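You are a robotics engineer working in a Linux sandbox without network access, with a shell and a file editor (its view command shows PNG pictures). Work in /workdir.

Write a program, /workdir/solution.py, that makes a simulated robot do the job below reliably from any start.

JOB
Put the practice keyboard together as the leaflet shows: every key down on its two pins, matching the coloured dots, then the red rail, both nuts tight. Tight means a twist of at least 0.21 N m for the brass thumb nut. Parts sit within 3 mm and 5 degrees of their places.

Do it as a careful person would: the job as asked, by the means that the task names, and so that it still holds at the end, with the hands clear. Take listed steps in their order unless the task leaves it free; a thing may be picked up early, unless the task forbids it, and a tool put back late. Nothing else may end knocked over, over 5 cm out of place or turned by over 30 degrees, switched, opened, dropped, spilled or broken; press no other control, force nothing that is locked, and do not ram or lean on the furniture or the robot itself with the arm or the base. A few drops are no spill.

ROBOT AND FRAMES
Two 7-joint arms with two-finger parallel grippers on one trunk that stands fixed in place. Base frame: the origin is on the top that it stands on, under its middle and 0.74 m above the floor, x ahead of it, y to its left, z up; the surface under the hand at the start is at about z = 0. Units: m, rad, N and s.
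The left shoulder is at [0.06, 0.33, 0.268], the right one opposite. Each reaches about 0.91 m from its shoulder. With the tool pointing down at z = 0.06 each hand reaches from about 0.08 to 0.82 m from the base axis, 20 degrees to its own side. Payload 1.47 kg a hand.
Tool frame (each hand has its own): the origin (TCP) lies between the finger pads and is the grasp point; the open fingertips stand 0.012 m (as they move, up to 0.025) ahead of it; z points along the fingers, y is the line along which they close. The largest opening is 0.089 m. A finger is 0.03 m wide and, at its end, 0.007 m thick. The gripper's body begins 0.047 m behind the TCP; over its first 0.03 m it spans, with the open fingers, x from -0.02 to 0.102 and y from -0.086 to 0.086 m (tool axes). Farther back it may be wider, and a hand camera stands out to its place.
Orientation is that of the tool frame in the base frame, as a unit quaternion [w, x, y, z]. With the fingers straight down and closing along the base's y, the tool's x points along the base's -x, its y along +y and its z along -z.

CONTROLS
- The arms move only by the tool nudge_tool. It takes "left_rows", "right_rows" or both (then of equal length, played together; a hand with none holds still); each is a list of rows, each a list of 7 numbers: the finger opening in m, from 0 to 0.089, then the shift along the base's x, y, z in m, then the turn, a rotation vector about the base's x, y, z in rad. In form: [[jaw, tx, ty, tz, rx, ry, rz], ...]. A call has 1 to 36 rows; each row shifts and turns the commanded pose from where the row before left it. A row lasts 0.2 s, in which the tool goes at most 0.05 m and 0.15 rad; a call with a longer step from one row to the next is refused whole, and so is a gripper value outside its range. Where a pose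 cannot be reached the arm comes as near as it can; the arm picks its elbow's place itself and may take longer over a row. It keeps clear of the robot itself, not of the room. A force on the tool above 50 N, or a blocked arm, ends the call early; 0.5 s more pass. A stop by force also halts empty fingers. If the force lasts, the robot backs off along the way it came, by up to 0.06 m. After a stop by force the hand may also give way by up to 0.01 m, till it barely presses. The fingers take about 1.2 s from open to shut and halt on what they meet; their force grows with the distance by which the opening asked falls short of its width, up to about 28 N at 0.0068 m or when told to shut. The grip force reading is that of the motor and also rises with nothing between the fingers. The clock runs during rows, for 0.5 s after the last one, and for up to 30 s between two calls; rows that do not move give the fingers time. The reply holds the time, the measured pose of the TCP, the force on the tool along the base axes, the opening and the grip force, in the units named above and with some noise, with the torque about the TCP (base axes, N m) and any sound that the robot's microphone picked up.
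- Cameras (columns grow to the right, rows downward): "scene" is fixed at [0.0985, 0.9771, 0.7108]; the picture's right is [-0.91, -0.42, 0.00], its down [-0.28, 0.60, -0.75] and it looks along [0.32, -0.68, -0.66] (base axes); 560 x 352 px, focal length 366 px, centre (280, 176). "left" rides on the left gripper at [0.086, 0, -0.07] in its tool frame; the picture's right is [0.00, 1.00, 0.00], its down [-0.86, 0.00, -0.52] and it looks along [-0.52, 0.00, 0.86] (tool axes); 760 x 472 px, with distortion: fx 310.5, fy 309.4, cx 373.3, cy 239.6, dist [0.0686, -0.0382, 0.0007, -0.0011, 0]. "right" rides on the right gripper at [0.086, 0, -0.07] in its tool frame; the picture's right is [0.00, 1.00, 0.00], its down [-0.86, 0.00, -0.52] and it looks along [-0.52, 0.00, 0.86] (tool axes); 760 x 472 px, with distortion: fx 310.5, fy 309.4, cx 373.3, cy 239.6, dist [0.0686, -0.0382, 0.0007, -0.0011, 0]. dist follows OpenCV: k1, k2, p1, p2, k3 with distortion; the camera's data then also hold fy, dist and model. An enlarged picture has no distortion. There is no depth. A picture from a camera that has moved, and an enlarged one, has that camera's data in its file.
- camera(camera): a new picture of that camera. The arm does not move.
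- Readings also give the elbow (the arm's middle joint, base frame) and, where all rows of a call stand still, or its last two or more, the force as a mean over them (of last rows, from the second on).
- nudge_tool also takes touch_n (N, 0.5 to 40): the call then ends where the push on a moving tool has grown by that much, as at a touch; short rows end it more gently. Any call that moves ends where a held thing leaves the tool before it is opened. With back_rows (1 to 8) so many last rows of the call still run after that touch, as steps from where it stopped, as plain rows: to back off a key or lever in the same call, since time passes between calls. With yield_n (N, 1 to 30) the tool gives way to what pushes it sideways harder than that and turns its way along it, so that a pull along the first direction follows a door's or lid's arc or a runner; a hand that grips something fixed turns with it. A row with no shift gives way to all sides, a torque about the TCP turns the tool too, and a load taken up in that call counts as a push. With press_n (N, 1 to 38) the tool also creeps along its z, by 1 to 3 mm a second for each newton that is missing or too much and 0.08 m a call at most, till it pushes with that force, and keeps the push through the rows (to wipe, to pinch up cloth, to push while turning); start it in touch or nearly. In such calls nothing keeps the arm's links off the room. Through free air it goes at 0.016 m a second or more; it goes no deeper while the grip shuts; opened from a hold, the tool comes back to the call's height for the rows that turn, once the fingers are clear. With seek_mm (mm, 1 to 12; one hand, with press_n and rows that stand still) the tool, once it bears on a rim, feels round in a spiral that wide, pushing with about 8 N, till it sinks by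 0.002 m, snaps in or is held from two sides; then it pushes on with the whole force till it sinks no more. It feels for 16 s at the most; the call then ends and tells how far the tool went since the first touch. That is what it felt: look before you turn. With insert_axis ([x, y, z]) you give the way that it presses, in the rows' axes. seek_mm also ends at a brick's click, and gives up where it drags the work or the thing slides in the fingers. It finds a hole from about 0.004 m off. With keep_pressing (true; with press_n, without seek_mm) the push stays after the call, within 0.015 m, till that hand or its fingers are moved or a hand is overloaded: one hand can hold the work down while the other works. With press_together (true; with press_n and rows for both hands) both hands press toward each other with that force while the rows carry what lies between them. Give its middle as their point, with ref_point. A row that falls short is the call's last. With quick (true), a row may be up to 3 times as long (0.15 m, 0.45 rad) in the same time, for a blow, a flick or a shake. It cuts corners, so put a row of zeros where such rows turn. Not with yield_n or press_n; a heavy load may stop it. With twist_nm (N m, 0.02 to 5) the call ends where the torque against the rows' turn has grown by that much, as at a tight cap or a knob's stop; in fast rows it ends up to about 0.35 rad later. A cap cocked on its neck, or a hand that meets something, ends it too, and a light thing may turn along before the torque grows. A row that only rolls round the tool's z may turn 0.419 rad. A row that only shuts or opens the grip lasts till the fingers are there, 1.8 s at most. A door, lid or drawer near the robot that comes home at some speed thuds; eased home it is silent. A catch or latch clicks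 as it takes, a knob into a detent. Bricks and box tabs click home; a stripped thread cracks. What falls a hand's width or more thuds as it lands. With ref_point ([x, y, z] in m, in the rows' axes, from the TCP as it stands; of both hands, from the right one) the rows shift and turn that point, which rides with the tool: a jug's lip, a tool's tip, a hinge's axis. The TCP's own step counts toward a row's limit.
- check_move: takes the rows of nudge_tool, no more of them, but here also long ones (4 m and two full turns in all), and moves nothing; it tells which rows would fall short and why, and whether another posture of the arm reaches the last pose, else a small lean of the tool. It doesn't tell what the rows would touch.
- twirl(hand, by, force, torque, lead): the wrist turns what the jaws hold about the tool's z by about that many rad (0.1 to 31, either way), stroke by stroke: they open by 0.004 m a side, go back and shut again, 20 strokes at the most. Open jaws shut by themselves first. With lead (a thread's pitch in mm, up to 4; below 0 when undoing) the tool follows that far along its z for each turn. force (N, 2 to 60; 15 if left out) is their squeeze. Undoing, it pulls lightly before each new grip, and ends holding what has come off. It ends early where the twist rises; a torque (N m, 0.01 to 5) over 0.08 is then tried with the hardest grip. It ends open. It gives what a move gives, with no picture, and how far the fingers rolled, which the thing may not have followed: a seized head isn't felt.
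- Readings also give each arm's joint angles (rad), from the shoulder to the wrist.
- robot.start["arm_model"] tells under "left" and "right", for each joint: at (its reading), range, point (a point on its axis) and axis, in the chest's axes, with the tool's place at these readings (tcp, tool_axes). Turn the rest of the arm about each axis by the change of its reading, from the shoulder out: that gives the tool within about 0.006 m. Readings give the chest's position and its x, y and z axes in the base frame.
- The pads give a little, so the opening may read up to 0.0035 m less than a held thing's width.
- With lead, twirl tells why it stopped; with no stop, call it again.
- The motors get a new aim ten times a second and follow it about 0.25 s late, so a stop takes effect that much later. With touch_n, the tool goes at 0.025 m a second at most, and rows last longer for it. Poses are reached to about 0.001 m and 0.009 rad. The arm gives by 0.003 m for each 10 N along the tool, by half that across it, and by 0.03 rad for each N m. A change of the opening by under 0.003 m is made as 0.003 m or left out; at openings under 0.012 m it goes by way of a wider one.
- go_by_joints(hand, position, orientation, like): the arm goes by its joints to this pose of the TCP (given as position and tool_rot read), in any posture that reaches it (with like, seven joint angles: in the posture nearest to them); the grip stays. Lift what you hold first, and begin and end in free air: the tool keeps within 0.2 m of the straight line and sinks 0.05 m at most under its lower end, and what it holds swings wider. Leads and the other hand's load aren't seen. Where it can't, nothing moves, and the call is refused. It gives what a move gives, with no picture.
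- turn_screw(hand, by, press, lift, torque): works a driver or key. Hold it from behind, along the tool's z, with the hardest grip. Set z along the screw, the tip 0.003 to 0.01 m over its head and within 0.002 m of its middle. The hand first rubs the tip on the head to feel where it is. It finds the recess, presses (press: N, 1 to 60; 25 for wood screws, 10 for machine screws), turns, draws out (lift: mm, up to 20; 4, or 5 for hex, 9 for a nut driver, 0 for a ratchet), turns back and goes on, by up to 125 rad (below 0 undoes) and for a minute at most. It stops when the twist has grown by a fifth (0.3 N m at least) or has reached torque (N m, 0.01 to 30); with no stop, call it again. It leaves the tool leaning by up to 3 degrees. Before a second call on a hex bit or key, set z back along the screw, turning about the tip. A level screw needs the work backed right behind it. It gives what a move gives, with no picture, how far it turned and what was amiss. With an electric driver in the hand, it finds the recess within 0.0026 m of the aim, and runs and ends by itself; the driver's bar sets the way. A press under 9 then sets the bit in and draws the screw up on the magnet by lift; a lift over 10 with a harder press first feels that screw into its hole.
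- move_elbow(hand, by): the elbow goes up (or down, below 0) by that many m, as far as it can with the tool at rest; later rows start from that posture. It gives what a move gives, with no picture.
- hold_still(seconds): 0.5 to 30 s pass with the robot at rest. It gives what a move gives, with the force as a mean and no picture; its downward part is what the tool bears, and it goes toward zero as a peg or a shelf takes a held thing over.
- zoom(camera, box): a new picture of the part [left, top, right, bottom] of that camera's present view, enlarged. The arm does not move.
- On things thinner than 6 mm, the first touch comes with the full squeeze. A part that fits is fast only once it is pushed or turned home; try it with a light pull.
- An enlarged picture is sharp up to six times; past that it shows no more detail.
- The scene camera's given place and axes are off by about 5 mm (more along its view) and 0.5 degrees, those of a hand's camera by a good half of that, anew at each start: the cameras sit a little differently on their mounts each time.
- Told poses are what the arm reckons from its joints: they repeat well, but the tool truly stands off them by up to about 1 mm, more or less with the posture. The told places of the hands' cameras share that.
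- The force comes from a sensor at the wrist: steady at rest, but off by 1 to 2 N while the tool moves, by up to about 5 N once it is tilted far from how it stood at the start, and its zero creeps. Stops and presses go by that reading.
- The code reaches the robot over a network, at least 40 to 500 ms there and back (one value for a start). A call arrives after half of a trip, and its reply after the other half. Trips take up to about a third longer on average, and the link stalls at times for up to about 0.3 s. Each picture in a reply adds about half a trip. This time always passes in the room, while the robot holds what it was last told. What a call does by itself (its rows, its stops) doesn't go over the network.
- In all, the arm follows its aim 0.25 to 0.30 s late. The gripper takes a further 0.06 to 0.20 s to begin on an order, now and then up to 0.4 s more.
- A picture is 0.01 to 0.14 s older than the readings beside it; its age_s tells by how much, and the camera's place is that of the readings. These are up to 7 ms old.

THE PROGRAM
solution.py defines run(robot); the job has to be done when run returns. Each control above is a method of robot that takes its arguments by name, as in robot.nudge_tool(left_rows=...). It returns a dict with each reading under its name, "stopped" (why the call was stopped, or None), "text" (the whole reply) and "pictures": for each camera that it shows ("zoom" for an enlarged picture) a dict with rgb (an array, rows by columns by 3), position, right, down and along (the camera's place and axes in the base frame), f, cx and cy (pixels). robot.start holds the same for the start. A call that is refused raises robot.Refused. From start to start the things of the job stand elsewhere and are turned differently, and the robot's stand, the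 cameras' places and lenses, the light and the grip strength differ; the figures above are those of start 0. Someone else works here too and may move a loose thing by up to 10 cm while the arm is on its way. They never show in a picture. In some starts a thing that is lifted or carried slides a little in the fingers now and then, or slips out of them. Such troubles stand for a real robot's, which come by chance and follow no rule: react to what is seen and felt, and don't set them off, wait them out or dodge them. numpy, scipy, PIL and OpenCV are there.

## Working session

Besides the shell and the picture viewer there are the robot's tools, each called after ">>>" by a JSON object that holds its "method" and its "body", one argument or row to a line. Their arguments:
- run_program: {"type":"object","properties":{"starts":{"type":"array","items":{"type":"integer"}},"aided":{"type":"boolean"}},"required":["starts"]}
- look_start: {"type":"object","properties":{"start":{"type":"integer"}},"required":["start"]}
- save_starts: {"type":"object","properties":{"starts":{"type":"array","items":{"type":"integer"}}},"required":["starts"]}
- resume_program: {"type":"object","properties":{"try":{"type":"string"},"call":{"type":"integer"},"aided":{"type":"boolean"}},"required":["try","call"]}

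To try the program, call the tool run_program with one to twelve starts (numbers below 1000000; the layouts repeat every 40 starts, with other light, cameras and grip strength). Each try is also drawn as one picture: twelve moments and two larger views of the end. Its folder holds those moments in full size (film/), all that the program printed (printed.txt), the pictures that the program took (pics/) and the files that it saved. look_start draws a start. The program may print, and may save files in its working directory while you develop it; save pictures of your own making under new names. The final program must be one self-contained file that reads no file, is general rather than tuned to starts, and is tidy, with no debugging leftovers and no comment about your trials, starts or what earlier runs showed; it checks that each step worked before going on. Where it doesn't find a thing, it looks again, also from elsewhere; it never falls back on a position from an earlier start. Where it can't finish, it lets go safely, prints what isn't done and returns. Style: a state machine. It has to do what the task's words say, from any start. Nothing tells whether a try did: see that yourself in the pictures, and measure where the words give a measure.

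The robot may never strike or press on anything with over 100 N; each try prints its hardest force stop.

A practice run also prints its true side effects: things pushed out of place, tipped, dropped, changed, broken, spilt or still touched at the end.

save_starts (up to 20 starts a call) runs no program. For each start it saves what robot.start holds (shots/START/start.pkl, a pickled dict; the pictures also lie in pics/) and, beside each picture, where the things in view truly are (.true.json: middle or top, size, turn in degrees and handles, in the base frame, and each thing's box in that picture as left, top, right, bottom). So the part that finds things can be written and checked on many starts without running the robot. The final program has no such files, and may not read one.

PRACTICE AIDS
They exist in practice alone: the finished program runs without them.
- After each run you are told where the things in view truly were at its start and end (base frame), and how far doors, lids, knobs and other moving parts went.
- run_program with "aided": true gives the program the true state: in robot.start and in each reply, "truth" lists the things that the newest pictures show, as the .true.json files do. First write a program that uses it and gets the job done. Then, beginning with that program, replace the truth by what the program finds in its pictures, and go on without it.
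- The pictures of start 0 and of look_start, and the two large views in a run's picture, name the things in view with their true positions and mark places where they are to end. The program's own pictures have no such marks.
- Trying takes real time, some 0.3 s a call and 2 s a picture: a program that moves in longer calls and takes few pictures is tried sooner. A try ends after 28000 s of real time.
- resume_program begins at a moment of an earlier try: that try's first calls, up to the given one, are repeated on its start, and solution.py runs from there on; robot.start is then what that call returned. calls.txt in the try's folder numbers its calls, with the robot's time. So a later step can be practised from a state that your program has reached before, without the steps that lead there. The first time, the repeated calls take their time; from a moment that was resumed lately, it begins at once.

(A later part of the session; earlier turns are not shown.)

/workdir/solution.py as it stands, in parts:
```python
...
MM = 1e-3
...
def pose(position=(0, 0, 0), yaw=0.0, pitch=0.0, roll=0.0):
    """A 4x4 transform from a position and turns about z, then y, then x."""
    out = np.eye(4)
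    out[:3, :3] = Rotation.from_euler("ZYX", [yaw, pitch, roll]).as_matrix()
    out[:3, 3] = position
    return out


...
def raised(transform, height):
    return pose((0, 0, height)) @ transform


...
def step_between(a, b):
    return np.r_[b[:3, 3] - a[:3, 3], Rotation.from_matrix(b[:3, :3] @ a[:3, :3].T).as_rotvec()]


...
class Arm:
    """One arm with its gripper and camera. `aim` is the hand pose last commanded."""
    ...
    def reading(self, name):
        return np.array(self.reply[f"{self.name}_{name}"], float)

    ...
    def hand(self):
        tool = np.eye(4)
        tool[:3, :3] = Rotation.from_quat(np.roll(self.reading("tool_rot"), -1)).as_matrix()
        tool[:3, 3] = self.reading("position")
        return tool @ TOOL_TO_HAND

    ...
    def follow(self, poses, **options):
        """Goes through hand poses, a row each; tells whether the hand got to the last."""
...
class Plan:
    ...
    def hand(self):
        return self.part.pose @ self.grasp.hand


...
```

>>> {"method": "resume_program", "body": {
  "try": "030_start17",
  "call": 458,
  "aided": true
}}

```text
start 17: the program ran to its end; ended at 1122 s after 77 calls; force stops 0; side effects: kb nut0 is still touched; picture: runs/031_start17/film.png
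truly, at the start (base frame, m): key frame middle [0.421, -0.203, 0.042], turned -91.0 degrees; white c key middle [0.39, -0.498, 0.011], turned -90.0 degrees; white d key middle [0.104, 0.047, 0.011], turned 174.0 degrees; white e key middle [0.438, -0.377, 0.011], turned -92.0 degrees; white f key middle [0.449, -0.574, 0.011], turned -76.0 degrees; white g key middle [0.39, -0.056, 0.011], turned -90.0 degrees; white a key middle [0.481, -0.433, 0.011], turned 84.0 degrees; white b key middle [0.288, 0.19, 0.011], turned -88.0 degrees; white top c key middle [0.374, 0.118, 0.011], turned -85.0 degrees; black key middle [0.343, 0.028, 0.017], turned -84.0 degrees; black key middle [0.416, 0.073, 0.017], turned -90.0 degrees; black key middle [0.298, 0.262, 0.017], turned 85.0 degrees; black key middle [0.21, -0.528, 0.017], turned -174.0 degrees; black key middle [0.385, -0.699, 0.017], turned -89.0 degrees; key stop rail middle [0.224, -0.218, 0.007], turned -83.0 degrees; brass thumb nut middle [0.16, -0.285, 0.008], turned -37.0 degrees
truly, at the end (base frame, m): key frame middle [0.42, -0.202, 0.042], turned -91.0 degrees; white c key middle [0.427, -0.12, 0.042], turned -91.0 degrees; white d key middle [0.427, -0.144, 0.042], turned -91.0 degrees; white e key middle [0.427, -0.167, 0.042], turned -91.0 degrees; white f key middle [0.426, -0.191, 0.042], turned -91.0 degrees; white g key middle [0.426, -0.214, 0.042], turned -91.0 degrees; white a key middle [0.425, -0.238, 0.042], turned -91.0 degrees; white b key middle [0.425, -0.261, 0.042], turned -91.0 degrees; white top c key middle [0.424, -0.285, 0.042], turned -91.0 degrees; black key middle [0.452, -0.158, 0.048], turned -91.0 degrees; black key middle [0.451, -0.2, 0.048], turned -91.0 degrees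; black key middle [0.45, -0.226, 0.048], turned -91.0 degrees; black key middle [0.452, -0.13, 0.048], turned -91.0 degrees; black key middle [0.45, -0.253, 0.048], turned -91.0 degrees; key stop rail middle [0.5, -0.203, 0.064], turned -91.0 degrees; brass thumb nut middle [0.505, -0.098, 0.098], turned -89.0 degrees
[503.1 -99.4 119. ] 0.0267 [-1.4 -0.1 -1.6]
-1.5 -1.5 from [-1.3 -1.7] to [-1.  -1.7  2.7] F [0.4 0.  0. ] 
-0.75 -1.5 from [-0.7 -1. ] to [-0.8 -1.4  2.8] F [0.1 0.  0.2] 
0.0 -1.5 from [ 0.1 -1.8] to [-0.5 -1.5  1.5] F [-0.4 -0.1  0.2] stop
0.75 -1.5 from [ 0.6 -1.4] to [ 0.4 -1.6  6.3] F [-0.3  0.1  0.7] stop
1.5 -1.5 from [ 2.2 -1.2] to [ 1.5 -1.6  7.2] F [-0.3  0.   0.8] stop
-1.5 -0.75 from [-1.4 -0.6] to [-1.1 -1.2  2.2] F [ 2.2 -1.3  0.4] 
-0.75 -0.75 from [-0.6  0.2] to [-0.9 -0.8  1.4] F [ 0.3 -0.3 -2. ] stop
0.0 -0.75 from [-0.3 -0.7] to [-0.4 -1.1  6.1] F [-0.5 -0.2  0.6] stop
0.75 -0.75 from [ 1.7 -0.5] to [ 1.1 -0.7  7.2] F [-0.3 -0.2  1.2] stop
1.5 -0.75 from [ 1.5 -0.5] to [ 1.6 -0.3  7.5] F [-0.2 -0.4  1.1] stop
-1.5 0.0 from [-1.7 -0.4] to [-1.5 -0.3  2.1] F [0.1 0.1 0.3] 
-0.75 0.0 from [-1.  -0.3] to [-1.  -0.8  1.4] F [ 0.4  0.2 -2.2] stop
0.0 0.0 from [-0.2  0.2] to [-0.6 -0.5  5.8] F [-0.2 -0.5  0.6] stop
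0.75 0.0 from [1.  0.2] to [1.1 0.3 7.3] F [-0.1  0.1  0.9] stop
1.5 0.0 from [ 1.6 -0.2] to [1.4 0.3 7.3] F [-0.2  0.   1.1] stop
-1.5 0.75 from [-1.3  0.8] to [-1.   0.2  5. ] F [-0.1 -0.4  0. ] stop
-0.75 0.75 from [-1.5  0.9] to [-1.1  0.3  5.9] F [-0.5 -1.   0.4] stop
0.0 0.75 from [0.4 1.2] to [0.1 0.8 6.8] F [ 0.  -0.2  0.9] stop
0.75 0.75 from [0.9 1.3] to [0.8 1.  7.4] F [0.2 0.1 1. ] stop
1.5 0.75 from [1.  1.3] to [1.8 0.8 7.4] F [-0.2 -0.2  0.8] stop
-1.5 1.5 from [-2.1  1.2] to [-1.1  0.9  6.3] F [ 0.2 -0.3  0.6] stop
-0.75 1.5 from [-1.1  2. ] to [-1.4  1.9  7.3] F [-0.1 -0.1  1. ] stop
0.0 1.5 from [0.  1.4] to [0.3 1.7 7.2] F [ 0.1 -0.3  0.7] stop
0.75 1.5 from [0.8 1.7] to [0.5 1.7 7.1] F [-0.1  0.   1.1] stop
1.5 1.5 from [1.5 1.5] to [1.8 1.3 7.1] F [-0.1 -0.1  0.9] stop
```

```bash
cd /workdir; ls runs/030_start17; grep -h "mount" runs/030_start*/log.txt | cut -c1-120 | head -24; python3 - <<'EOF'
import glob,json
print(glob.glob('runs/030_start17/pics/*')[-4:])
EOF
```

```text
calls.txt
film
film.png
log.txt
pics
printed.txt
solution.py
    mount [ 0.61 -2.96 -3.98 -3.07  7.41  2.19] [401.4 88.7 -0.1 | 0 1 0] 0.8369132856006364 7
    mount [ 0.93  0.46 -5.02  4.96  2.38 -2.46] [400.9 88.9 1.7 | -0 1 -0] 0.8561725928885338 7
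      ! 566 nudge_tool stopped in row 4 (left hand): the torque grew by the amount asked [] [0.48 0.19 0.1 ]
      ! 570 nudge_tool stopped in row 5 (left hand): the torque grew by the amount asked [] [0.48 0.19 0.1 ]
      ! 690 nudge_tool stopped in row 13 (right hand): the torque grew by the amount asked [] [ 0.48 -0.02  0.1 ]
      ! 694 nudge_tool stopped in row 3 (right hand): the torque grew by the amount asked [] [ 0.48 -0.01  0.1 ]
    mount [ 3.12  0.68  3.58 -3.35  1.57  1.97] [457.2 47.8 0.1 | -4 -1 3087] 0.8956158663883089 7
    mount [ 0.68 -1.65  5.83 -4.5  -0.08 -4.65] [456.0 47.3 0.4 | -3 2 3087] 0.8634639696586599 7
    mount [-4.25 -0.53  1.89 -2.66  0.96 -5.33] [418.8 -203.9 -0.2 | 0 0 -24] 0.8206565252201762 7
    mount [-0.17  1.47 -2.18 -2.83 -2.69 -0.45] [418.8 -203.0 1.5 | -0 0 -23] 0.7980079681274901 7
      ! 593 nudge_tool stopped in row 9 (right hand): the torque grew by the amount asked [] [ 0.5 -0.1  0.1]
      ! 597 nudge_tool stopped in row 4 (right hand): the torque grew by the amount asked [] [ 0.5 -0.1  0.1]
      ! 736 nudge_tool stopped in row 3 (right hand): the torque grew by the amount asked [] [ 0.5  -0.31  0.11]
      ! 740 nudge_tool stopped in row 5 (right hand): the torque grew by the amount asked [] [ 0.5  -0.31  0.1 ]
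    mount [ 0.02  1.74 -1.18 -0.72 -0.04 -0.96] [400.3 -108.4 -0.1 | 0 1 2] 0.8414779499404053 7
    mount [ 0.33  1.99  1.59 -5.89 -1.23 -5.23] [400.7 -109.2 0.6 | 1 0 -0] 0.8251387787470261 7
      ! 583 nudge_tool stopped in row 6 (right hand): the torque grew by the amount asked [] [ 0.48 -0.01  0.1 ]
      ! 587 nudge_tool stopped in row 2 (right hand): the torque grew by the amount asked [] [ 0.48 -0.01  0.1 ]
      ! 689 nudge_tool stopped in row 7 (right hand): the torque grew by the amount asked [] [ 0.48 -0.21  0.1 ]
      ! 693 nudge_tool stopped in row 2 (right hand): the torque grew by the amount asked [] [ 0.48 -0.21  0.1 ]
    mount [-1.99  2.3  -0.04 -1.35 -0.46 -0.25] [490.5 -15.6 1.2 | -8 -2 3089] 0.8958333333333334 7
    mount [ 0.55  0.34  0.57 -2.72 -1.79 -3.9 ] [490.2 -14.1 0.9 | -3 -0 3092] 0.8619824341279799 7
      ! 600 nudge_tool stopped in row 12 (right hand): the torque grew by the amount asked [] [ 0.4  -0.11  0.1 ]
      ! 604 nudge_tool stopped in row 3 (right hand): the torque grew by the amount asked [] [ 0.4  -0.11  0.1 ]
['runs/030_start17/pics/534_right.json', 'runs/030_start17/pics/045_right.png', 'runs/030_start17/pics/069_right.png', 'runs/030_start17/pics/344_right.json']
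```

```bash
cd /workdir; cat > x_map.py <<'EOF'

np.set_printoptions(suppress=True,linewidth=200,precision=1)
def run(robot):
    a=Arm.__new__(Arm); a.robot=robot; a.name='right'; a.side=-1; a.jaw=0.0
    a.reply=robot.hold_still(seconds=0.5); a.aim=a.hand; a.mount_error=np.zeros(6)
    h0=a.hand.copy(); print(h0[:3,3]*1e3, a.opening, a.reading('force'))
    for k,(dx,dy) in enumerate([(0,0),(1.0,-1),(0.5,0.8),(-3,-3),(-1,-3.5),(-3.5,0),(1.5,1.5),(0,0)]):
        up=pose((dx*MM,dy*MM,-4*MM))@h0
        a.follow([pose((0,-3*MM,0))@up,pose((-3*MM,0,0))@up,up,up])
        p0=(a.hand[:3,3]-h0[:3,3])*1e3; f0=a.reading('force'); t0=a.reply['t']
        a.reply=robot.nudge_tool(right_rows=[[0,0,0,0,0,0,0]]*5,press_n=5,seek_mm=4); a.aim=a.hand
        p=(a.hand[:3,3]-h0[:3,3])*1e3+(0,0,14)
        print(dx,dy,'from',p0[:2],'to',p,step_between(h0,a.hand)[3:]*1e3,'F',a.reading('force')-f0,'dt',round(a.reply['t']-t0,1),a.reply['stopped'],[l for l in a.reply['text'].split('\n') if not l.startswith(('left_','right_','chest','t:','truth','stops so far','stopped in','left joints','right joints'))])
        a.follow([raised(a.aim,0.004),raised(a.aim,0.008),raised(a.aim,0.011)])
EOF
python3 dev.py x_map.py; tail -1 solution.py
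```

```text
        a.follow([raised(a.aim,0.004),raised(a.aim,0.008),raised(a.aim,0.011)])
```

>>> {"method": "resume_program", "body": {
  "try": "030_start17",
  "call": 458,
  "aided": true
}}

```text
start 17: the program ran to its end; ended at 1060 s after 25 calls; force stops 0; side effects: kb nut0 is still touched; picture: runs/032_start17/film.png
truly, at the start (base frame, m): key frame middle [0.421, -0.203, 0.042], turned -91.0 degrees; white c key middle [0.39, -0.498, 0.011], turned -90.0 degrees; white d key middle [0.104, 0.047, 0.011], turned 174.0 degrees; white e key middle [0.438, -0.377, 0.011], turned -92.0 degrees; white f key middle [0.449, -0.574, 0.011], turned -76.0 degrees; white g key middle [0.39, -0.056, 0.011], turned -90.0 degrees; white a key middle [0.481, -0.433, 0.011], turned 84.0 degrees; white b key middle [0.288, 0.19, 0.011], turned -88.0 degrees; white top c key middle [0.374, 0.118, 0.011], turned -85.0 degrees; black key middle [0.343, 0.028, 0.017], turned -84.0 degrees; black key middle [0.416, 0.073, 0.017], turned -90.0 degrees; black key middle [0.298, 0.262, 0.017], turned 85.0 degrees; black key middle [0.21, -0.528, 0.017], turned -174.0 degrees; black key middle [0.385, -0.699, 0.017], turned -89.0 degrees; key stop rail middle [0.224, -0.218, 0.007], turned -83.0 degrees; brass thumb nut middle [0.16, -0.285, 0.008], turned -37.0 degrees
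truly, at the end (base frame, m): key frame middle [0.414, -0.201, 0.042], turned -89.0 degrees; white c key middle [0.418, -0.119, 0.042], turned -89.0 degrees; white d key middle [0.418, -0.143, 0.042], turned -89.0 degrees; white e key middle [0.42, -0.166, 0.042], turned -89.0 degrees; white f key middle [0.419, -0.19, 0.042], turned -89.0 degrees; white g key middle [0.42, -0.213, 0.042], turned -89.0 degrees; white a key middle [0.42, -0.237, 0.042], turned -89.0 degrees; white b key middle [0.421, -0.26, 0.042], turned -89.0 degrees; white top c key middle [0.422, -0.283, 0.042], turned -89.0 degrees; black key middle [0.444, -0.156, 0.048], turned -89.0 degrees; black key middle [0.445, -0.198, 0.048], turned -89.0 degrees; black key middle [0.445, -0.224, 0.048], turned -89.0 degrees; black key middle [0.443, -0.128, 0.048], turned -89.0 degrees; black key middle [0.446, -0.251, 0.048], turned -89.0 degrees; key stop rail middle [0.494, -0.2, 0.064], turned -89.0 degrees; brass thumb nut middle [0.492, -0.1, 0.094], turned -91.0 degrees
[503.  -99.3 119.4] 0.0267 [-1.3 -0.1 -1.4]
0 0 from [-0.3  0.1] to [-0.5 -1.8  0.8] [-1.4  1.4 -1.4] F [ 0.4 -0.1  0.6] dt 3.5 stopped in row 5 (right hand): it sank and bears again, or is held from two sides; the commanded pose is now the measured one ['the right tool went since the first touch: [-0.0007, -0.0011, -0.0054]']
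1.0 -1 from [ 0.7 -1.3] to [-0.8 -1.8  0.8] [ 0.   0.  -1.4] F [0.6 0.4 0.8] dt 4.1 stopped in row 5 (right hand): it sank and bears again, or is held from two sides; the commanded pose is now the measured one ['the right tool went since the first touch: [-0.0017, -0.0004, -0.0057]']
0.5 0.8 from [0.6 1.2] to [-1.  -1.1  0.9] [-1.4  1.4  0. ] F [0.5 0.4 1.1] dt 4.7 stopped in row 5 (right hand): it sank and bears again, or is held from two sides; the commanded pose is now the measured one ['the right tool went since the first touch: [-0.0017, -0.0023, -0.0061]']
-3 -3 from [-3.4 -2.7] to [-1.9 -0.3  0.8] [0. 0. 0.] F [ 1.2 -0.3  1.5] dt 5.7 stopped in row 5 (right hand): it sank and bears again, or is held from two sides; the commanded pose is now the measured one ['the right tool went since the first touch: [0.0003, 0.0028, -0.0061]']
-1 -3.5 from [-0.7 -3.9] to [-2.7  0.1  0.7] [ 0.   0.  -1.4] F [0.6 0.4 1.1] dt 7.3 stopped in row 5 (right hand): it sank and bears again, or is held from two sides; the commanded pose is now the measured one ['the right tool went since the first touch: [-0.0022, 0.0038, -0.0061]']
-3.5 0 from [-3.4 -0.2] to [-6.1  0.3  0.2] [12.7 -4.4 35.4] F [ 4.6 -0.5  3.1] dt 18.2 None ['the right tool went since the first touch: [-0.0028, -0.0002, -0.0006]']
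1.5 1.5 from [1.5 1.4] to [-0.9 -2.   1.3] [ 4.3 -4.2 -4.3] F [ 0.1 -0.2  1.2] dt 8.4 stopped in row 5 (right hand): it sank and bears again, or is held from two sides; the commanded pose is now the measured one ['the right tool went since the first touch: [-0.0021, -0.0034, -0.0011]']
0 0 from [0.  0.1] to [-5.8 -6.9  1.1] [ -4.2  -9.8 -24.1] F [ 6.  -8.3  5.5] dt 11.6 None ['the right tool went since the first touch: [-0.0057, -0.0071, 0.0001]']
```

```bash
cd /workdir
for s in 3 4; do echo == $s; awk '/^tighten/,0' runs/030_start$s/log.txt | grep -v "search\|fit frame\|detect" | cut -c1-200 | head -42; done
```

```text
== 3
tighten call 485 t 922.5 thumb nut 1 left elbow z 0.559 [ 0.5  0.  -0.   2.4  0.   0.7 -1.1]
recover call 499 t 960.5 thumb nut 1 left elbow z 0.5598 [ 0.4  0.   0.1  2.4 -0.   0.7 -0.9]
tighten call 502 t 964.2 thumb nut 1 left elbow z 0.565 [ 0.4 -0.1  0.1  2.3  0.   0.9 -0.9]
recover call 562 t 1131.8 thumb nut 1 left elbow z 0.5589 [ 0.2  0.   0.2  2.4 -0.   0.7 -0.9]
tighten call 565 t 1135.6 thumb nut 1 left elbow z 0.565 [ 0.2 -0.1  0.2  2.3  0.   0.9 -1. ]
      ! 579 nudge_tool stopped in row 6 (left hand): the torque grew by the amount asked [] [0.44 0.14 0.1 ]
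      ! 583 nudge_tool stopped in row 2 (left hand): the torque grew by the amount asked [] [0.43 0.14 0.1 ]
    F [-0.1 -0.3  0. ] [-0.03 -0.04 -0.07] w 0.0269 held   RELEASE
release call 583 t 1174.1 thumb nut 1 left elbow z 0.5588 [ 0.2  0.   0.2  2.4 -0.   0.7 -0.9]
inspect call 585 t 1177.2 thumb nut 1 left elbow z 0.5631 [ 0.2 -0.   0.2  2.4  0.   0.8 -1. ]
    p142 fit nut [1.7 -0.5 -3.6 | 1 -2 0] sh 0.91 e 0.85 n 44 col 0.97
    off [1.73 0.53 3.67] CHOOSE
choose call 587 t 1178.6 thumb nut 1 left elbow z 0.5411 [ 0.4 -0.6  0.1  2.8  0.6  0.8 -1.5]
      ~ check right hand would fall short: row 10, 11, 12, 13 (row 10: joint 1 at its end (1 is at the shoulder); short by 0.139 m and 0.297 rad; no clear posture reaches the last pose
      ~ check right hand would fall short: row 10, 11, 12, 13 (row 10: joint 1 at its end (1 is at the shoulder); short by 0.139 m and 0.297 rad; no clear posture reaches the last pose
      ~ check right hand would fall short: row 10, 11, 12, 13 (row 10: joint 1 at its end (1 is at the shoulder); short by 0.132 m and 0.279 rad; no clear posture reaches the last pose
      ~ check right hand would fall short: row 10, 11, 12, 13 (row 10: joint 1 at its end (1 is at the shoulder); short by 0.132 m and 0.279 rad; no clear posture reaches the last pose
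    plan nut left cost 1.69 open 0.0394 w 0.0274 along 0.000 q 0 left 0 [ 62. 216.  31.] [113. -30.   0.] SHIFT
locate call 595 t 1186.4 thumb nut 2 left elbow z 0.528 [ 0.  -0.6 -0.7  2.  -0.4  1.6 -2.4]
    plan nut left cost 1.69 open 0.0394 w 0.0274 along 0.000 q 0 left 0 [ 63. 217.  31.] [112. -30.   0.] SHIFT
grasp call 598 t 1191.3 thumb nut 2 left elbow z 0.492 [ 0.3 -0.9  0.6  2.6  0.4  1.5 -0.1]
    F [0.5 0.1 0.4] [-0.03  0.02  0.01] w 0.0276 held [0.0 0.0 0.0 | 0 0 0]  SHIFT
shift call 602 t 1204.3 thumb nut 2 left elbow z 0.5499 [ 0.7 -0.4  0.8  3.   0.5  1.  -0.2]
      ! 606 nudge_tool stopped in row 28 (left hand): the force on the tool changed by as much as was asked [] [0.35 0.21 0.03]
    F [-0.3 -0.8  0. ] [ 0.12 -0.05 -0.08] w 0.0339 held   CHOOSE
choose call 608 t 1218.4 thumb nut 2 left elbow z 0.5431 [0.1 0.2 0.2 2.3 0.1 1.1 0.2]
    plan nut left cost 0.57 open 0.0394 w 0.0274 along 0.000 q 0 left 0 [340. 210.  30.] [115.   0.   0.] 
locate call 609 t 1219.9 thumb nut 2 left elbow z 0.5599 [0.1 0.  0.2 2.2 0.1 1.4 0.3]
    plan nut left cost 0.57 open 0.0394 w 0.0274 along 0.000 q 0 left 0 [341. 210.  30.] [112.  -0.  -0.] 
grasp call 611 t 1227.2 thumb nut 2 left elbow z 0.5269 [ 0.4 -0.7 -0.1  2.9  0.2  0.7 -1. ]
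    p146 fit nut [-0.4 0.5 -0.0 | -0 -0 0] sh 0.95 e 1.00 n 44 col 0.96
    F [ 0.3 -0.2 -0.1] [ 0.07  0.03 -0.01] w 0.0276 held [0.0 0.0 0.0 | 0 0 0]  CARRY
carry call 616 t 1241.5 thumb nut 2 left elbow z 0.5638 [ 0.3 -0.1  0.1  2.8  0.   0.4 -0.8]
    F [ 0.1 -0.6 -0.9] [ 0.09  0.01 -0.03] w 0.0276 held [0.3 0.5 0.2 | -0 -5 -0]  LOWER
lower call 619 t 1244.8 thumb nut 2 left elbow z 0.5631 [ 0.7 -0.3  0.   2.6  0.5  0.6 -1.2]
      ! 622 nudge_tool stopped in row 24 (left hand): the force on the tool changed by as much as was asked [] [ 0.45 -0.07  0.11]
    F [ 0.   0.1 -0.6] [ 0.07 -0.01 -0.01] w 0.0276 held [0.2 0.8 -0.2 | -0 -14 -0] short 2.0 TIGHTEN
tighten call 623 t 1253.5 thumb nut 2 left elbow z 0.515 [ 0.7  0.4  0.1  1.9 -0.   0.9 -0.7]
      ! 687 nudge_tool stopped in row 17 (left hand): the torque grew by the amount asked [] [ 0.45 -0.07  0.1 ]
      ! 691 nudge_tool stopped in row 3 (left hand): the torque grew by the amount asked [] [ 0.45 -0.07  0.1 ]
    F [ 0.5 -0.6 -0.2] [ 0.12  0.05 -0.3 ] w 0.0262 held   RELEASE
release call 691 t 1448.0 thumb nut 2 left elbow z 0.5141 [ 0.7  0.4  0.1  1.9 -0.1  0.9 -0.7]
== 4
tighten call 430 t 778.7 thumb nut 1 left elbow z 0.5489 [ 0.1  0.2  0.1  2.2 -0.1  0.7 -1.3]
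recover call 448 t 826.3 thumb nut 1 left elbow z 0.5501 [ 0.1  0.2  0.2  2.2 -0.   0.7 -1.1]
tighten call 451 t 830.0 thumb nut 1 left elbow z 0.558 [ 0.1  0.   0.2  2.2 -0.   0.9 -1.1]
      ! 525 nudge_tool stopped in row 10 (left hand): the torque grew by the amount asked [] [0.51 0.21 0.1 ]
      ! 529 nudge_tool stopped in row 4 (left hand): the torque grew by the amount asked [] [0.51 0.21 0.1 ]
    F [-0.5  1.1  0.2] [-0.04  0.1  -0.24] w 0.0264 held   RELEASE
release call 529 t 1037.7 thumb nut 1 left elbow z 0.5481 [ 0.   0.2  0.3  2.2 -0.1  0.7 -1.4]
inspect call 531 t 1040.3 thumb nut 1 left elbow z 0.5551 [-0.   0.1  0.3  2.2 -0.   0.9 -1.4]
    p123 fit nut [1.6 -0.5 -4.2 | 0 2 0] sh 0.93 e 0.90 n 44 col 0.95
    off [1.63 0.47 4.19] CHOOSE
choose call 533 t 1041.8 thumb nut 1 left elbow z 0.5579 [ 0.  -0.4  0.2  2.6  0.6  0.9 -1.8]
      ~ check right hand would fall short: row 10, 11, 12, 13 (row 10: the arm would meet the other arm; short by 0.007 m and 0.0 rad; no clear posture reaches the last pose from here;
      ~ check right hand would fall short: row 9, 12 (row 9: the arm would meet the other arm; short by 0.004 m and 0.0 rad; no clear posture reaches the last pose from here; it does w
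      ~ check right hand would fall short: row 14 (row 14: the arm would meet the other arm; short by 0.011 m and 0.0 rad; no clear posture reaches the last pose from here; it does wit
      ~ check right hand would fall short: row 12 (row 12: the arm would meet the other arm; short by 0.022 m and 0.0 rad; no clear posture reaches the last pose from here; it does wit
      ~ check right hand would fall short: row 15 (row 15: the arm would meet the other arm; short by 0.026 m and 0.0 rad; no clear posture reaches the last pose from here; it does wit
      ~ check right hand would fall short: row 13, 14, 15, 16 (row 13: joint 1 at its end (1 is at the shoulder); short by 0.105 m and 0.14 rad; another posture of the arm reaches the 
      ~ check right hand would fall short: row 13, 14, 15, 16 (row 13: the arm would meet the other arm; short by 0.014 m and 0.0 rad; no clear posture reaches the last pose from here;
      ~ check right hand would fall short: row 13, 14, 15, 16 (row 13: joint 1, 7 at its end (1 is at the shoulder); short by 0.109 m and 0.209 rad; no clear posture reaches the last p
      ~ check right hand would fall short: row 14, 15, 16, 17 (row 14: the arm would meet the other arm; short by 0.013 m and 0.0 rad; no clear posture reaches the last pose from here;
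      ~ check right hand would fall short: row 12, 13, 14 (row 12: the arm would meet the other arm; short by 0.054 m and 0.0 rad; no clear posture reaches the last pose from here; it 
      ~ check right hand would fall short: row 9, 12 (row 9: the arm would meet the other arm; short by 0.004 m and 0.0 rad; no clear posture reaches the last pose from here; it does w
      ~ check right hand would fall short: row 11, 14 (row 11: the arm would meet the other arm; short by 0.005 m and 0.0 rad; no clear posture reaches the last pose from here; it does
      ~ check left hand would fall short: row 7 (row 7: the arm would meet the robot's body; short by 0.02 m and 0.0 rad; another posture of the arm reaches the last pose)
    plan nut left cost 0.75 open 0.0394 w 0.0274 along 0.000 q 0 left 0 [165. 186.  30.] [90.  0. -0.] 
locate call 550 t 1049.5 thumb nut 2 left elbow z 0.546 [-0.3 -0.5 -0.5  2.  -0.2  1.6 -2.6]
      ~ check left hand would fall short: row 3 (row 3: the arm would meet the robot's body; short by 0.02 m and 0.0 rad; another posture of the arm reaches the last pose)
      ~ check left hand would fall short: row 3 (row 3: the arm would meet the robot's body; short by 0.02 m and 0.0 rad; another posture of the arm reaches the last pose)
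    plan nut left cost 0.75 open 0.0394 w 0.0274 along 0.000 q 0 left 0 [166. 185.  30.] [45.  0. -0.] 
grasp call 555 t 1054.8 thumb nut 2 left elbow z 0.4739 [ 0.3 -0.9  0.7  2.7  0.5  1.3 -0.9]
    p125 fit nut [-0.2 1.1 -0.0 | -0 0 0] sh 1.00 e 1.00 n 44 col 0.94
    F [0.6 0.5 0.2] [-0.04  0.13  0.01] w 0.0264 held [0.0 0.0 0.0 | 0 0 0]  CARRY
carry call 560 t 1069.7 thumb nut 2 left elbow z 0.304 [ 1.7 -1.5 -1.5  3.2 -1.5  1.5 -0.6]
    F [ 1.5  0.7 -0.1] [-0.05  0.25 -0.08] w 0.0264 held [0.7 -0.2 0.1 | -0 -13 -0]  LOWER
lower call 563 t 1073.4 thumb nut 2 left elbow z 0.3141 [ 2.  -1.5 -1.3  2.5 -1.2  1.3 -0.2]
      ! 566 nudge_tool stopped in row 24 (left hand): the force on the tool changed by as much as was asked [] [0.51 0.   0.11]
    F [ 0.5  0.5 -0.4] [-0.04  0.13 -0.01] w 0.0264 held [0.7 -0.3 -0.2 | -0 -9 0] short 4.5 CARRY
carry call 568 t 1082.2 thumb nut 2 left elbow z 0.3731 [ 2.7 -1.2 -1.6  1.7 -1.2  1.5 -0.3]
    F [ 1.8  0.6 -0.3] [-0.04  0.28 -0.1 ] w 0.0264 held [0.9 -0.4 -0.2 | -0 -14 0]  LOWER
lower call 571 t 1084.9 thumb nut 2 left elbow z 0.3061 [ 1.9 -1.5 -1.3  2.5 -1.2  1.3 -0.3]
    F [-0.9  4.6  1.5] [-0.02  0.14  0.01] w 0.0264 held [1.1 -0.5 -0.3 | -0 -11 0] short 0.0 TIGHTEN
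tighten call 575 t 1092.8 thumb nut 2 left elbow z 0.3641 [ 2.7 -1.2 -1.6  1.7 -1.2  1.5 -0.3]
```

```bash
cd /workdir; for s in 1 2 3 4 17 19 26 29 36; do grep -A5 "^inspect.*thumb nut" runs/030_start$s/log.txt | grep "fit nut" | cut -c1-100; done; echo; for s in 1 2 3 4 17 19 26 29 36; do grep -A5 "^inspect.*red rail" runs/030_start$s/log.txt | grep "fit rail" | cut -c1-100; done; sed -n 110,260p src/b_shapes.py; grep -h -A1 "torque grew" runs/030_start*/log.txt | grep "    F"
```

```text
    p138 fit nut [1.1 -0.3 -3.1 | 1 3 -0] sh 0.95 e 0.95 n 44 col 0.61
    p147 fit nut [1.0 0.3 -2.2 | -0 1 -0] sh 0.93 e 0.90 n 44 col 0.91
    p152 fit nut [0.9 -0.3 -2.8 | 0 9 -0] sh 1.00 e 1.00 n 44 col 0.88
    p161 fit nut [1.3 0.3 -2.7 | -0 7 0] sh 1.00 e 1.00 n 44 col 0.67
    p142 fit nut [1.7 -0.5 -3.6 | 1 -2 0] sh 0.91 e 0.85 n 44 col 0.97
    p150 fit nut [1.3 0.4 -3.8 | -1 31 0] sh 0.84 e 0.90 n 44 col 0.93
    p123 fit nut [1.6 -0.5 -4.2 | 0 2 0] sh 0.93 e 0.90 n 44 col 0.95
    p132 fit nut [1.2 0.4 -3.5 | -0 4 0] sh 0.89 e 0.85 n 44 col 0.97
    p145 fit nut [1.7 -0.5 -3.6 | 0 -4 0] sh 0.86 e 0.80 n 44 col 0.92
    p153 fit nut [1.0 0.3 -2.8 | -0 28 0] sh 0.95 e 0.95 n 44 col 0.96
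    p148 fit nut [1.1 -0.3 -2.9 | 0 -7 0] sh 0.86 e 0.85 n 44 col 0.90
    p154 fit nut [1.2 0.3 -2.5 | -0 31 0] sh 0.80 e 0.80 n 44 col 0.96
    p144 fit nut [2.0 -0.5 -4.0 | 1 5 -0] sh 0.95 e 0.90 n 44 col 0.85
    p175 fit nut [1.4 0.4 -2.7 | -0 4 0] sh 0.93 e 0.85 n 44 col 0.92
    p143 fit nut [1.1 -0.4 -2.8 | 1 -2 0] sh 0.95 e 0.95 n 44 col 0.69
    p151 fit nut [1.3 0.4 -3.4 | -0 24 0] sh 0.89 e 0.90 n 44 col 0.95
    p147 fit nut [1.2 -0.4 -3.7 | 0 10 -0] sh 0.80 e 0.70 n 44 col 0.93
    p155 fit nut [1.1 0.3 -3.6 | -0 35 0] sh 0.84 e 0.90 n 44 col 0.90

    p124 fit rail [0.1 0.0 -0.7 | 1 -7 0] sh 0.82 e 0.50 n 126 col 0.25
    p122 fit rail [0.4 -0.3 -1.6 | 1 3 0] sh 0.88 e 0.75 n 120 col 0.29
    p130 fit rail [0.4 -0.0 -1.3 | 1 4 1] sh 0.86 e 0.54 n 121 col 0.25
    p117 fit rail [-0.3 -0.2 -1.4 | 2 1 -0] sh 0.79 e 0.08 n 117 col 0.29
    p118 fit rail [1.4 -0.1 -1.5 | 1 -1 1] sh 0.85 e 0.42 n 117 col 0.29
    p121 fit rail [1.5 -0.0 -0.2 | 1 -5 1] sh 0.81 e 0.42 n 113 col 0.29
    p122 fit rail [0.5 0.0 -0.1 | -3 5 0] sh 0.91 e 0.69 n 109 col 0.29
    p133 fit rail [0.0 0.0 -0.5 | 1 4 0] sh 0.87 e 0.45 n 113 col 0.04
    p134 fit rail [0.6 0.1 -0.5 | 1 5 1] sh 0.87 e 0.50 n 94 col 0.35
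    p141 fit rail [0.4 -0.3 -1.0 | 1 4 1] sh 0.80 e 0.38 n 117 col 0.34

    @property
    def middle(self):
        return (self.corners.min(0) + self.corners.max(0)) / 2


def within(points, low, high):
    return ((points >= low) & (points <= high)).all(-1)


def grid(xs, ys, zs):
    return list(itertools.product(np.atleast_1d(xs), np.atleast_1d(ys), np.atleast_1d(zs)))


def ring(radius, z, count=8, centre=(0, 0)):
    angle = np.arange(count) * 2 * np.pi / count
    return np.c_[centre[0] + radius * np.cos(angle), centre[1] + radius * np.sin(angle), np.full(count, z)]


# The frame, in mm: x from its front to its back, y to the left, z up from the table.
NOTES = ["C", "D", "E", "F", "G", "A", "B", "top C"]
COLOURS = ["red", "orange", "yellow", "green", "cyan", "blue", "purple", "pink"]
HEAD_Y = 82.25 - 23.5 * np.arange(8)
LANE_Y = np.r_[94 - 14.1 * (np.arange(5) + 0.5), 23.5 - 94 / 7 * (np.arange(7) + 0.5), -82.25]
WHITE_Y, BLACK_Y = LANE_Y[[0, 2, 4, 5, 7, 9, 11, 12]], LANE_Y[[1, 3, 6, 8, 10]]
WHITE_WIDTH = [12.9] * 3 + [12.23] * 4 + [22.3]
BLACK_WIDTH = 11.8
DOTS_X, WHITE_FRONT_X, BLACK_FRONT_X, WHITE_PIN_X, BLACK_PIN_X = -139.6, -104.2, -58.2, 16.9, 33.9
FELT_Z, FRONT_TIP_Z, PIN_TIP_Z, CHEEK_Z = 30.0, 38.7, 61.5, 57.0
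PIN_TIPS = MM * np.array(grid(WHITE_FRONT_X, HEAD_Y, FRONT_TIP_Z) + grid(BLACK_FRONT_X, BLACK_Y, FRONT_TIP_Z)
                         + grid(WHITE_PIN_X, WHITE_Y, PIN_TIP_Z) + grid(BLACK_PIN_X, BLACK_Y, PIN_TIP_Z))
STUD_X, STUD_Y, STUD_TIP_Z = 82.0, 105.0, 83.0
WHEEL_RADIUS = 13.7


def dots_shape():
    """The row of coloured dots, which stays in sight when the keys are in."""
    shape = Shape()
    for y, colour in zip(HEAD_Y, COLOURS):
        shape.disc(DOTS_X, y, 35.3, 6.5, colour)
        shape.mark(ring(2.5, 35.3, 4, (DOTS_X, y)), colour)
    shape.mark(grid(DOTS_X, HEAD_Y[1:] + 11.75, 35), "white", expected=False)
    return shape


def frame_shape():
    shape = dots_shape()
    for x, ys in ((WHITE_FRONT_X, HEAD_Y), (BLACK_FRONT_X, BLACK_Y)):
        for y in ys:
            shape.disc(x, y, 19.3, 8.8, "green felt", 12)
    for x, ys in ((WHITE_PIN_X, WHITE_Y), (BLACK_PIN_X, BLACK_Y)):
        for y in ys:
            shape.disc(x, y, 29.5, 5.1, "red felt", 8)
    shape.box(-147, -132, -96, 96, 0, 35, "brown")
    shape.box(-132, 114, -96, 96, 0, 16, "brown")
    shape.box(7, 43, -96, 96, 16, 27, "any")
    shape.box(114, 136, -96, 96, 0, FELT_Z, "green felt")
    for y in (-STUD_Y, STUD_Y):
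        shape.box(STUD_X - 3, STUD_X + 3, y - 3, y + 3, CHEEK_Z, STUD_TIP_Z, "any")
    for y0, y1 in ((96, 113), (-113, -96)):
        shape.box(-150, -60, y0, y1, 0, 46, "brown")
        shape.box(-60, 150, y0, y1, 0, CHEEK_Z, "brown")
    shape.paint(-146, -133, -96, 96, 34, 36, "any")
    return shape


def key_tail(shape, x0, x1, half):
    """The bare wooden tail with the balance slot, which is a key's origin."""
    shape.top(x0, x1 - 0.3, 0.15 - half, half - 0.15, 20, "wood", skip=(3,))
    shape.top(-3.3, 3.3, -2.3, 2.3, 20, "any")
    shape.mark(grid(np.linspace(10, x1 - 5, 8), (-2.5, 2.5), 20), "wood")
    shape.mark(grid(x1 + 16, 0, 20), "wood", expected=False)
    shape.box(x0, x1, -half, half, 0, 20, "wood")
    for x in (x1 - 11, x1 - 25):
        shape.paint(x - 3, x + 3, -20, 20, 7, 13, "lead")
    shape.paint(-3, 3, -2.2, 2.2, -1, 21, "black")


def white_key_shape(index):
    shape = Shape()
    half, mid = WHITE_WIDTH[index] / 2, HEAD_Y[index] - WHITE_Y[index]
    low, high = mid - 11.15, mid + 11.15
    outline = [(-145, low), (-97, low), (-97, -half), (-10, -half), (-10, half), (-97, half), (-97, high), (-145, high)]
    shape.face([(x, y, 22) for x, y in outline], "white", 2 * half)
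    shape.disc(-131, mid, 22, 7.3, COLOURS[index])
    shape.mark(ring(3, 22, 4, (-131, mid)), COLOURS[index])
    shape.mark(grid(np.linspace(-92, -15, 6), (3.5 - half, half - 3.5), 22), "white")
    key_tail(shape, -10, 125, half)
    for side, y in ((1, high), (-1, low)):
        shape.flank(-97, 125, side * half, 0, 20, side, "wood")
        shape.flank(-145, -97, y, 0, 20, side, "wood")
    shape.box(-145, -97, low, high, 0, 22, "wood")
    shape.box(-97, -10, -half, half, 0, 22, "wood")
    shape.paint(-146, -10, -20, 20, 20.5, 23, "white")
    shape.paint(-137.5, -124.5, mid - 6.5, mid + 6.5, 21, 23, COLOURS[index])
    return shape


def black_key_shape():
    shape = Shape()
    half, crown = BLACK_WIDTH / 2, 5
    shape.top(-106, -27, -crown, crown, 34, "black")
    shape.mark(grid(np.linspace(-101, -32, 6), (-2, 2), 34), "black")
    key_tail(shape, -27, 108, half)
    for side in (1, -1):
        slope = [(-111, side * crown, 20), (-106, side * crown, 34), (-27, side * crown, 34), (-27, side * crown, 20)]
        shape.face(slope[::side], "black", 14)
        shape.flank(-111, 108, side * half, 0, 20, side, "wood")
    shape.box(-111, -27, -half, half, 0, 20, "wood")
    shape.box(-107, -27, -crown, crown, 20, 34, "black")
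    return shape


def rail_shape():
    shape = Shape()
    shape.top(-113, 113, -11, 11, 14, "rail")
    shape.mark(grid(np.linspace(-95, 95, 9), (-7, 7), 14), "rail")
    for end in (-1, 1):
        shape.mark(grid(109 * end, (-7, 7), 14), "rail")
    shape.mark(grid((-122, 122), 0, 14), "rail", expected=False)
    shape.mark(grid((-60, 0, 60), (-26, 26), 14), "rail", expected=False)
    for side in (1, -1):
        shape.disc(side * STUD_Y, 0, 14, 3.7, "any")
        shape.flank(-113, 113, side * 11, 0, 14, side, "rail")
    shape.box(-113, 113, -11, 11, 0, 14, "rail")
    for x in (-STUD_Y, STUD_Y):
        shape.paint(x - 3.2, x + 3.2, -3, 3, -1, 15, "black")
    return shape


def nut_shape():
    """A knurled wheel that stands on a hub."""
    shape = Shape()
    shape.disc(0, 0, 16, WHEEL_RADIUS, "brass", 32)
    shape.disc(0, 0, 16, 3.1, "any", 12)
    shape.mark(ring(9, 16), "brass")
    shape.mark(ring(27, 16), "brass", expected=False)
    shape.mark([(0, 0, 16)], "brass", expected=False)
    shape.lathe([(3, 0), (7, 0), (WHEEL_RADIUS, 6.5), (WHEEL_RADIUS, 16), (3, 16)], "brass")
    shape.boxes = [MM * np.array([(-x, -y, 6), (x, y, 16)]) for x, y in ((13, 4), (9.7, 9.7), (4, 13))]
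    return shape


SHAPES = {note: white_key_shape(i) for i, note in enumerate(NOTES)}
SHAPES.update(black=black_key_shape(), rail=rail_shape(), nut=nut_shape(), frame=frame_shape(), dots=dots_shape())

    F [-1.4  0.7 -0.3] [-0.07  0.   -0.24] w 0.0264 held   RELEASE
    F [-0.4  3.  -0.6] [ 0.05 -0.12 -0.28] w 0.0268 held   RELEASE
    F [-0.3  2.4 -0.6] [ 0.1  -0.07 -0.29] w 0.0267 held   RELEASE
    F [-0.3  1.7 -0.4] [ 0.05 -0.17 -0.24] w 0.0267 held   RELEASE
    F [ 0.   0.8 -1. ] [-0.04 -0.01 -0.05] w 0.0276 held   RELEASE
    F [ 0.1  1.2 -0.2] [0.01 0.02 0.03] w 0.0272 held   RELEASE
    F [ 1.1  2.  -0.1] [ 0.21  0.09 -0.14] w 0.0264 held   RELEASE
    F [0.5 0.9 0. ] [ 0.02  0.1  -0.16] w 0.0267 held   RELEASE
    F [-0.1 -0.6 -0.1] [ 0.   -0.06 -0.15] w 0.0267 held   RELEASE
    F [-0.2  0.5 -0.9] [-0.01 -0.06  0.  ] w 0.0267 held   RELEASE
    F [ 0.  -1.1  0.1] [ 0.1   0.14 -0.26] w 0.0269 held   RELEASE
    F [-0.2 -1.3  0.2] [ 0.17  0.25 -0.09] w 0.0269 held   RELEASE
    F [-0.1 -0.3  0. ] [-0.03 -0.04 -0.07] w 0.0269 held   RELEASE
    F [ 0.5 -0.6 -0.2] [ 0.12  0.05 -0.3 ] w 0.0262 held   RELEASE
    F [-0.7 -0.3 -0.4] [ 0.02 -0.04 -0.2 ] w 0.0264 held   RELEASE
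    F [-1.1 -0.8 -0.5] [ 0.11 -0.04 -0.21] w 0.0264 held   RELEASE
    F [-0.5  1.1  0.2] [-0.04  0.1  -0.24] w 0.0264 held   RELEASE
    F [-0.1  1.2  0.1] [-0.06  0.21 -0.29] w 0.0268 held   RELEASE
```

```bash
cd /workdir; cat runs/030_start*/printed.txt | grep fitted | cut -c1-330; cat t14.py t21.py; grep -n "hunt call" runs/030_start9/log.txt | head -5; grep -A16 "hunt call 362" runs/030_start9/log.txt | cut -c1-220
```

```text
fitted 16 {'orie': 1, 'cali': 1, 'surv': 1, 'choo': 21, 'loca': 20, 'gras': 20, 'shif': 3, 'carr': 21, 'lowe': 21, 'rele': 16, 'insp': 16, 'tigh': 2, 'fini': 1} grip 28.7 real 3068 cpu 78
fitted 7 {'orie': 1, 'cali': 1, 'surv': 1, 'choo': 11, 'loca': 11, 'gras': 10, 'carr': 17, 'lowe': 8, 'rele': 8, 'insp': 21, 'shif': 1, 'fini': 1} grip 28.7 real 1159 cpu 52
fitted 16 {'orie': 1, 'cali': 1, 'surv': 1, 'choo': 24, 'loca': 23, 'gras': 22, 'carr': 21, 'lowe': 21, 'rele': 16, 'insp': 16, 'shif': 5, 'tigh': 2, 'fini': 1} grip 28.8 real 3589 cpu 87
fitted 16 {'orie': 1, 'cali': 1, 'surv': 1, 'choo': 23, 'loca': 21, 'gras': 20, 'carr': 22, 'lowe': 21, 'rele': 16, 'insp': 16, 'reco': 1, 'hunt': 1, 'shif': 2, 'tigh': 2, 'fini': 1} grip 28.8 real 3123 cpu 95
fitted 16 {'orie': 1, 'cali': 1, 'surv': 1, 'choo': 25, 'loca': 18, 'gras': 20, 'carr': 21, 'lowe': 18, 'rele': 16, 'insp': 16, 'reco': 2, 'hunt': 4, 'shif': 2, 'tigh': 2, 'fini': 1} grip 28.7 real 3364 cpu 119
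fitted 16 {'orie': 1, 'cali': 1, 'surv': 1, 'choo': 29, 'loca': 20, 'gras': 23, 'carr': 21, 'lowe': 19, 'rele': 16, 'insp': 16, 'shif': 6, 'reco': 2, 'hunt': 5, 'tigh': 2, 'fini': 1} grip 29.0 real 3569 cpu 153
fitted 16 {'orie': 1, 'cali': 1, 'surv': 1, 'choo': 27, 'hunt': 3, 'loca': 23, 'gras': 22, 'carr': 17, 'reco': 1, 'lowe': 16, 'rele': 16, 'insp': 17, 'shif': 4, 'tigh': 2, 'fini': 1} grip 28.8 real 3403 cpu 107
fitted 16 {'orie': 1, 'cali': 1, 'surv': 1, 'choo': 26, 'loca': 23, 'gras': 22, 'carr': 19, 'lowe': 17, 'rele': 16, 'insp': 16, 'reco': 4, 'hunt': 2, 'shif': 3, 'tigh': 4, 'fini': 1} grip 28.6 real 3061 cpu 92
fitted 16 {'orie': 1, 'cali': 1, 'surv': 1, 'choo': 27, 'hunt': 4, 'loca': 22, 'gras': 21, 'carr': 20, 'lowe': 18, 'rele': 16, 'insp': 16, 'reco': 3, 'tigh': 2, 'shif': 1, 'fini': 1} grip 28.8 real 3623 cpu 122
fitted 16 {'orie': 1, 'cali': 1, 'surv': 1, 'choo': 21, 'loca': 20, 'gras': 19, 'carr': 17, 'lowe': 17, 'rele': 16, 'insp': 16, 'shif': 2, 'tigh': 4, 'reco': 2, 'fini': 1} grip 28.7 real 3003 cpu 68
fitted 13 {'orie': 1, 'cali': 1, 'surv': 1, 'choo': 43, 'loca': 28, 'gras': 14, 'carr': 14, 'lowe': 13, 'rele': 13, 'insp': 15, 'shif': 1, 'hunt': 14, 'fini': 1} grip 28.5 real 2037 cpu 123
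fitted 12 {'orie': 1, 'cali': 1, 'surv': 1, 'choo': 43, 'loca': 14, 'gras': 27, 'carr': 14, 'reco': 2, 'hunt': 15, 'lowe': 12, 'rele': 12, 'insp': 12, 'fini': 1} grip 28.7 real 2033 cpu 158
from t12 import *
import os
def mounts(run):
    L=open(f'runs/{run}/log.txt').read().split('\n')
    m=[np.array(re.search(r'\[(.*?)\]',l).group(1).split(),float)*1e-3 for l in L if 'mount' in l]; return {'right':m[0],'left':m[1]} if int(run[:3])<29 else {'right':m[1],'left':m[0]}
def V(f,mount): return view(f,mount=mount[f.split('_')[-1][:-4]])
def load(run,call):
    st=int(run.split('start')[1])%40; H=pickle.load(open(f'runs/{run}/hunt{call}.pkl','rb')); P=pics(run)
    A=S.Assembly(Fake(pickle.load(open(f'shots/{st}/start.pkl','rb'))))
    A.frame=H["frame"]; A.foreign=S.ndimage.binary_fill_holes(H["foreign"])&~A.by_robot(.18) if H["foreign"].shape==A.bare.shape else None; A.loose=[S.Sighting(k,p,astray=a) for k,p,a in H['loose']]
    for s,f in zip(A.steps,H['fit']): s.fitted=f
    return A,[V(f,H['mount']) for f in P[H['p']:H.get('q',H['p']+4)]],H
if __name__=='__main__':
    A,views,H=load('028_start2',282)
    print(H['lead'],[(s.kind,s.middle.round(3)) for s in A.loose])
    im=(A.foreign*120).astype(np.uint8); im[S.on_cells(A.obstacles())]=255
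    ims=[]
    for v in views:
        v.expect(A.things()); g=v._like('wood')-v._expected; w=v._like('white')-v._expected
        ims.append((np.clip(np.stack([w,g,-g*0.3],-1),0,1)*255).astype(np.uint8))
    mont(ims+[cv2.resize(np.dstack([im]*3),None,fx=2,fy=2)],3,'v/a.png',.7)
from t14 import *
import sys
def foreign(run,nviews=8):
    st=int(run.split('start')[1])%40; P=pics(run); A=S.Assembly(Fake(pickle.load(open(f'shots/{st}/start.pkl','rb'))))
    A.frame=np.eye(4)
    for f in P[3:3+nviews]: A.take_stock(view(f),['dots',*A.needed()])
    A.frame=S.flat([s for s in A.loose if s.kind=="dots"][0].pose); A.loose=[s for s in A.loose if s.kind!='dots']; A.map_table()
    im=np.zeros((*A.bare.shape,3),np.uint8); im[A.viewed]=(90,90,90); im[A.bare]=(200,200,200); im[A.foreign&A.viewed]=(0,0,255); im[S.on_cells(A.obstacles())]=(0,160,0)
    return A.foreign,im[::-1,::-1]
a0=S.find_anyhow; OUT=[]
def fa(r,k,p):
    s=a0(r,k,p); OUT.append(s); return s
S.find_anyhow=fa
if __name__=="__main__":
    ims=[]
    for arg in sys.argv[1:]:
        run,calls=arg.split(':'); F=foreign(run)[0] if int(run[:3])<29 else None
        for call in calls.split(','):
            A,views,H=load(run,int(call)); A.foreign=A.foreign if F is None else F; OUT.clear(); before=list(A.loose); t=time.time(); miss=dict(A.missing())
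            A.examine(views,H['lead'])
            print(run[4:],call,'lead',H['lead'][:2].round(2),miss,'->',dict(A.missing()),'astray',[s.kind for s in A.loose if s.astray],f'{time.time()-t:.0f}s')
            for s in OUT: print('     ',s.kind,(s.middle*1e3).round(0),rpy(s.pose).round(0),f'{s.colour:.2f} {s.count:.0f}')
            for s in sorted(OUT,key=lambda s:-s.colour)[:1]:
                for v in sorted(views,key=lambda v:np.linalg.norm(v.pixels(S.apply(S.inverse(v.camera),s.middle))-(380,200)))[:1]:
                    o=overlay(v,s,1 if s.kind!='nut' else 4,150 if s.kind!='nut' else 37).copy(); cv2.putText(o,f'{run[9:]}:{call} {s.kind} {s.colour:.2f}',(3,14),0,.5,(0,255,255),1); ims.append(o)
    mont(ims,5,'v/a.png')
23:hunt call 79 t 142.8 white key C right elbow z 0.565 [ 0.8 -0.1 -0.4  2.3 -0.1  1.  -2.8]
319:hunt call 362 t 643.2 black key 5 right elbow z 0.5159 [ 1.1  0.4 -0.5  1.6  0.4  1.5 -2.7]
329:hunt call 379 t 689.6 black key 5 left elbow z 0.514 [ 2.  -0.6 -1.4  2.5 -0.4  0.4 -2.2]
339:hunt call 400 t 742.3 black key 5 left elbow z 0.5621 [ 0.6 -0.   0.1  2.3  0.5  0.7  0.4]
348:hunt call 420 t 792.8 black key 5 left elbow z 0.559 [-1.4  0.2  2.1  2.5  0.3  0.5 -2.7]
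hunt call 362 t 643.2 black key 5 right elbow z 0.5159 [ 1.1  0.4 -0.5  1.6  0.4  1.5 -2.7]
      ? tilted 108 black key [0.408, -0.04, 0.018] -86.0 30
    p111 anyhow black [406. -40.  19.] [  4.  -1. -29.] 0.66 968
    missing {} astray ['black']
choose call 373 t 664.2 black key 5 left elbow z 0.5649 [ 0.6 -0.1  0.1  2.  -0.2  1.3  2.1]
    plan black left cost 8.62 open 0.0178 w 0.0118 along 0.004 q 0 left 0 [411. -30.  36.] [  4.  -1. -29.] SHIFT
grasp call 374 t 664.2 black key 5 left elbow z 0.5649 [ 0.6 -0.1  0.1  2.  -0.2  1.3  2.1]
      ! 376 nudge_tool stopped in row 22 (left hand): the force on the tool changed by as much as was asked [] [ 0.41 -0.01  0.08]
    F [ 0.  -0.2 -0.7] [-0.03  0.    0.  ] w 0.0177 held   CHOOSE
choose call 378 t 688.4 black key 5 left elbow z 0.5119 [ 2.2 -0.6 -1.7  2.5 -0.5  0.3 -2.2]
hunt call 379 t 689.6 black key 5 left elbow z 0.514 [ 2.  -0.6 -1.4  2.5 -0.4  0.4 -2.2]
    p115 anyhow black [408. -41.  20.] [  3.   1. -21.] 0.71 1168
    missing {} astray ['black']
choose call 390 t 710.0 black key 5 right elbow z 0.5651 [ 0.8 -0.1 -0.1  2.  -0.2  1.2  1.8]
    plan black left cost 8.50 open 0.0178 w 0.0118 along 0.004 q 0 left 0 [414. -33.  38.] [-177.   -1.   21.] SHIFT
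grasp call 394 t 725.6 black key 5 left elbow z 0.4499 [ 0.6 -1.  -0.8  2.  -0.7  1.9 -2.1]
      ! 396 nudge_tool stopped in row 21 (left hand): the force on the tool changed by as much as was asked [] [ 0.41 -0.02  0.09]
```

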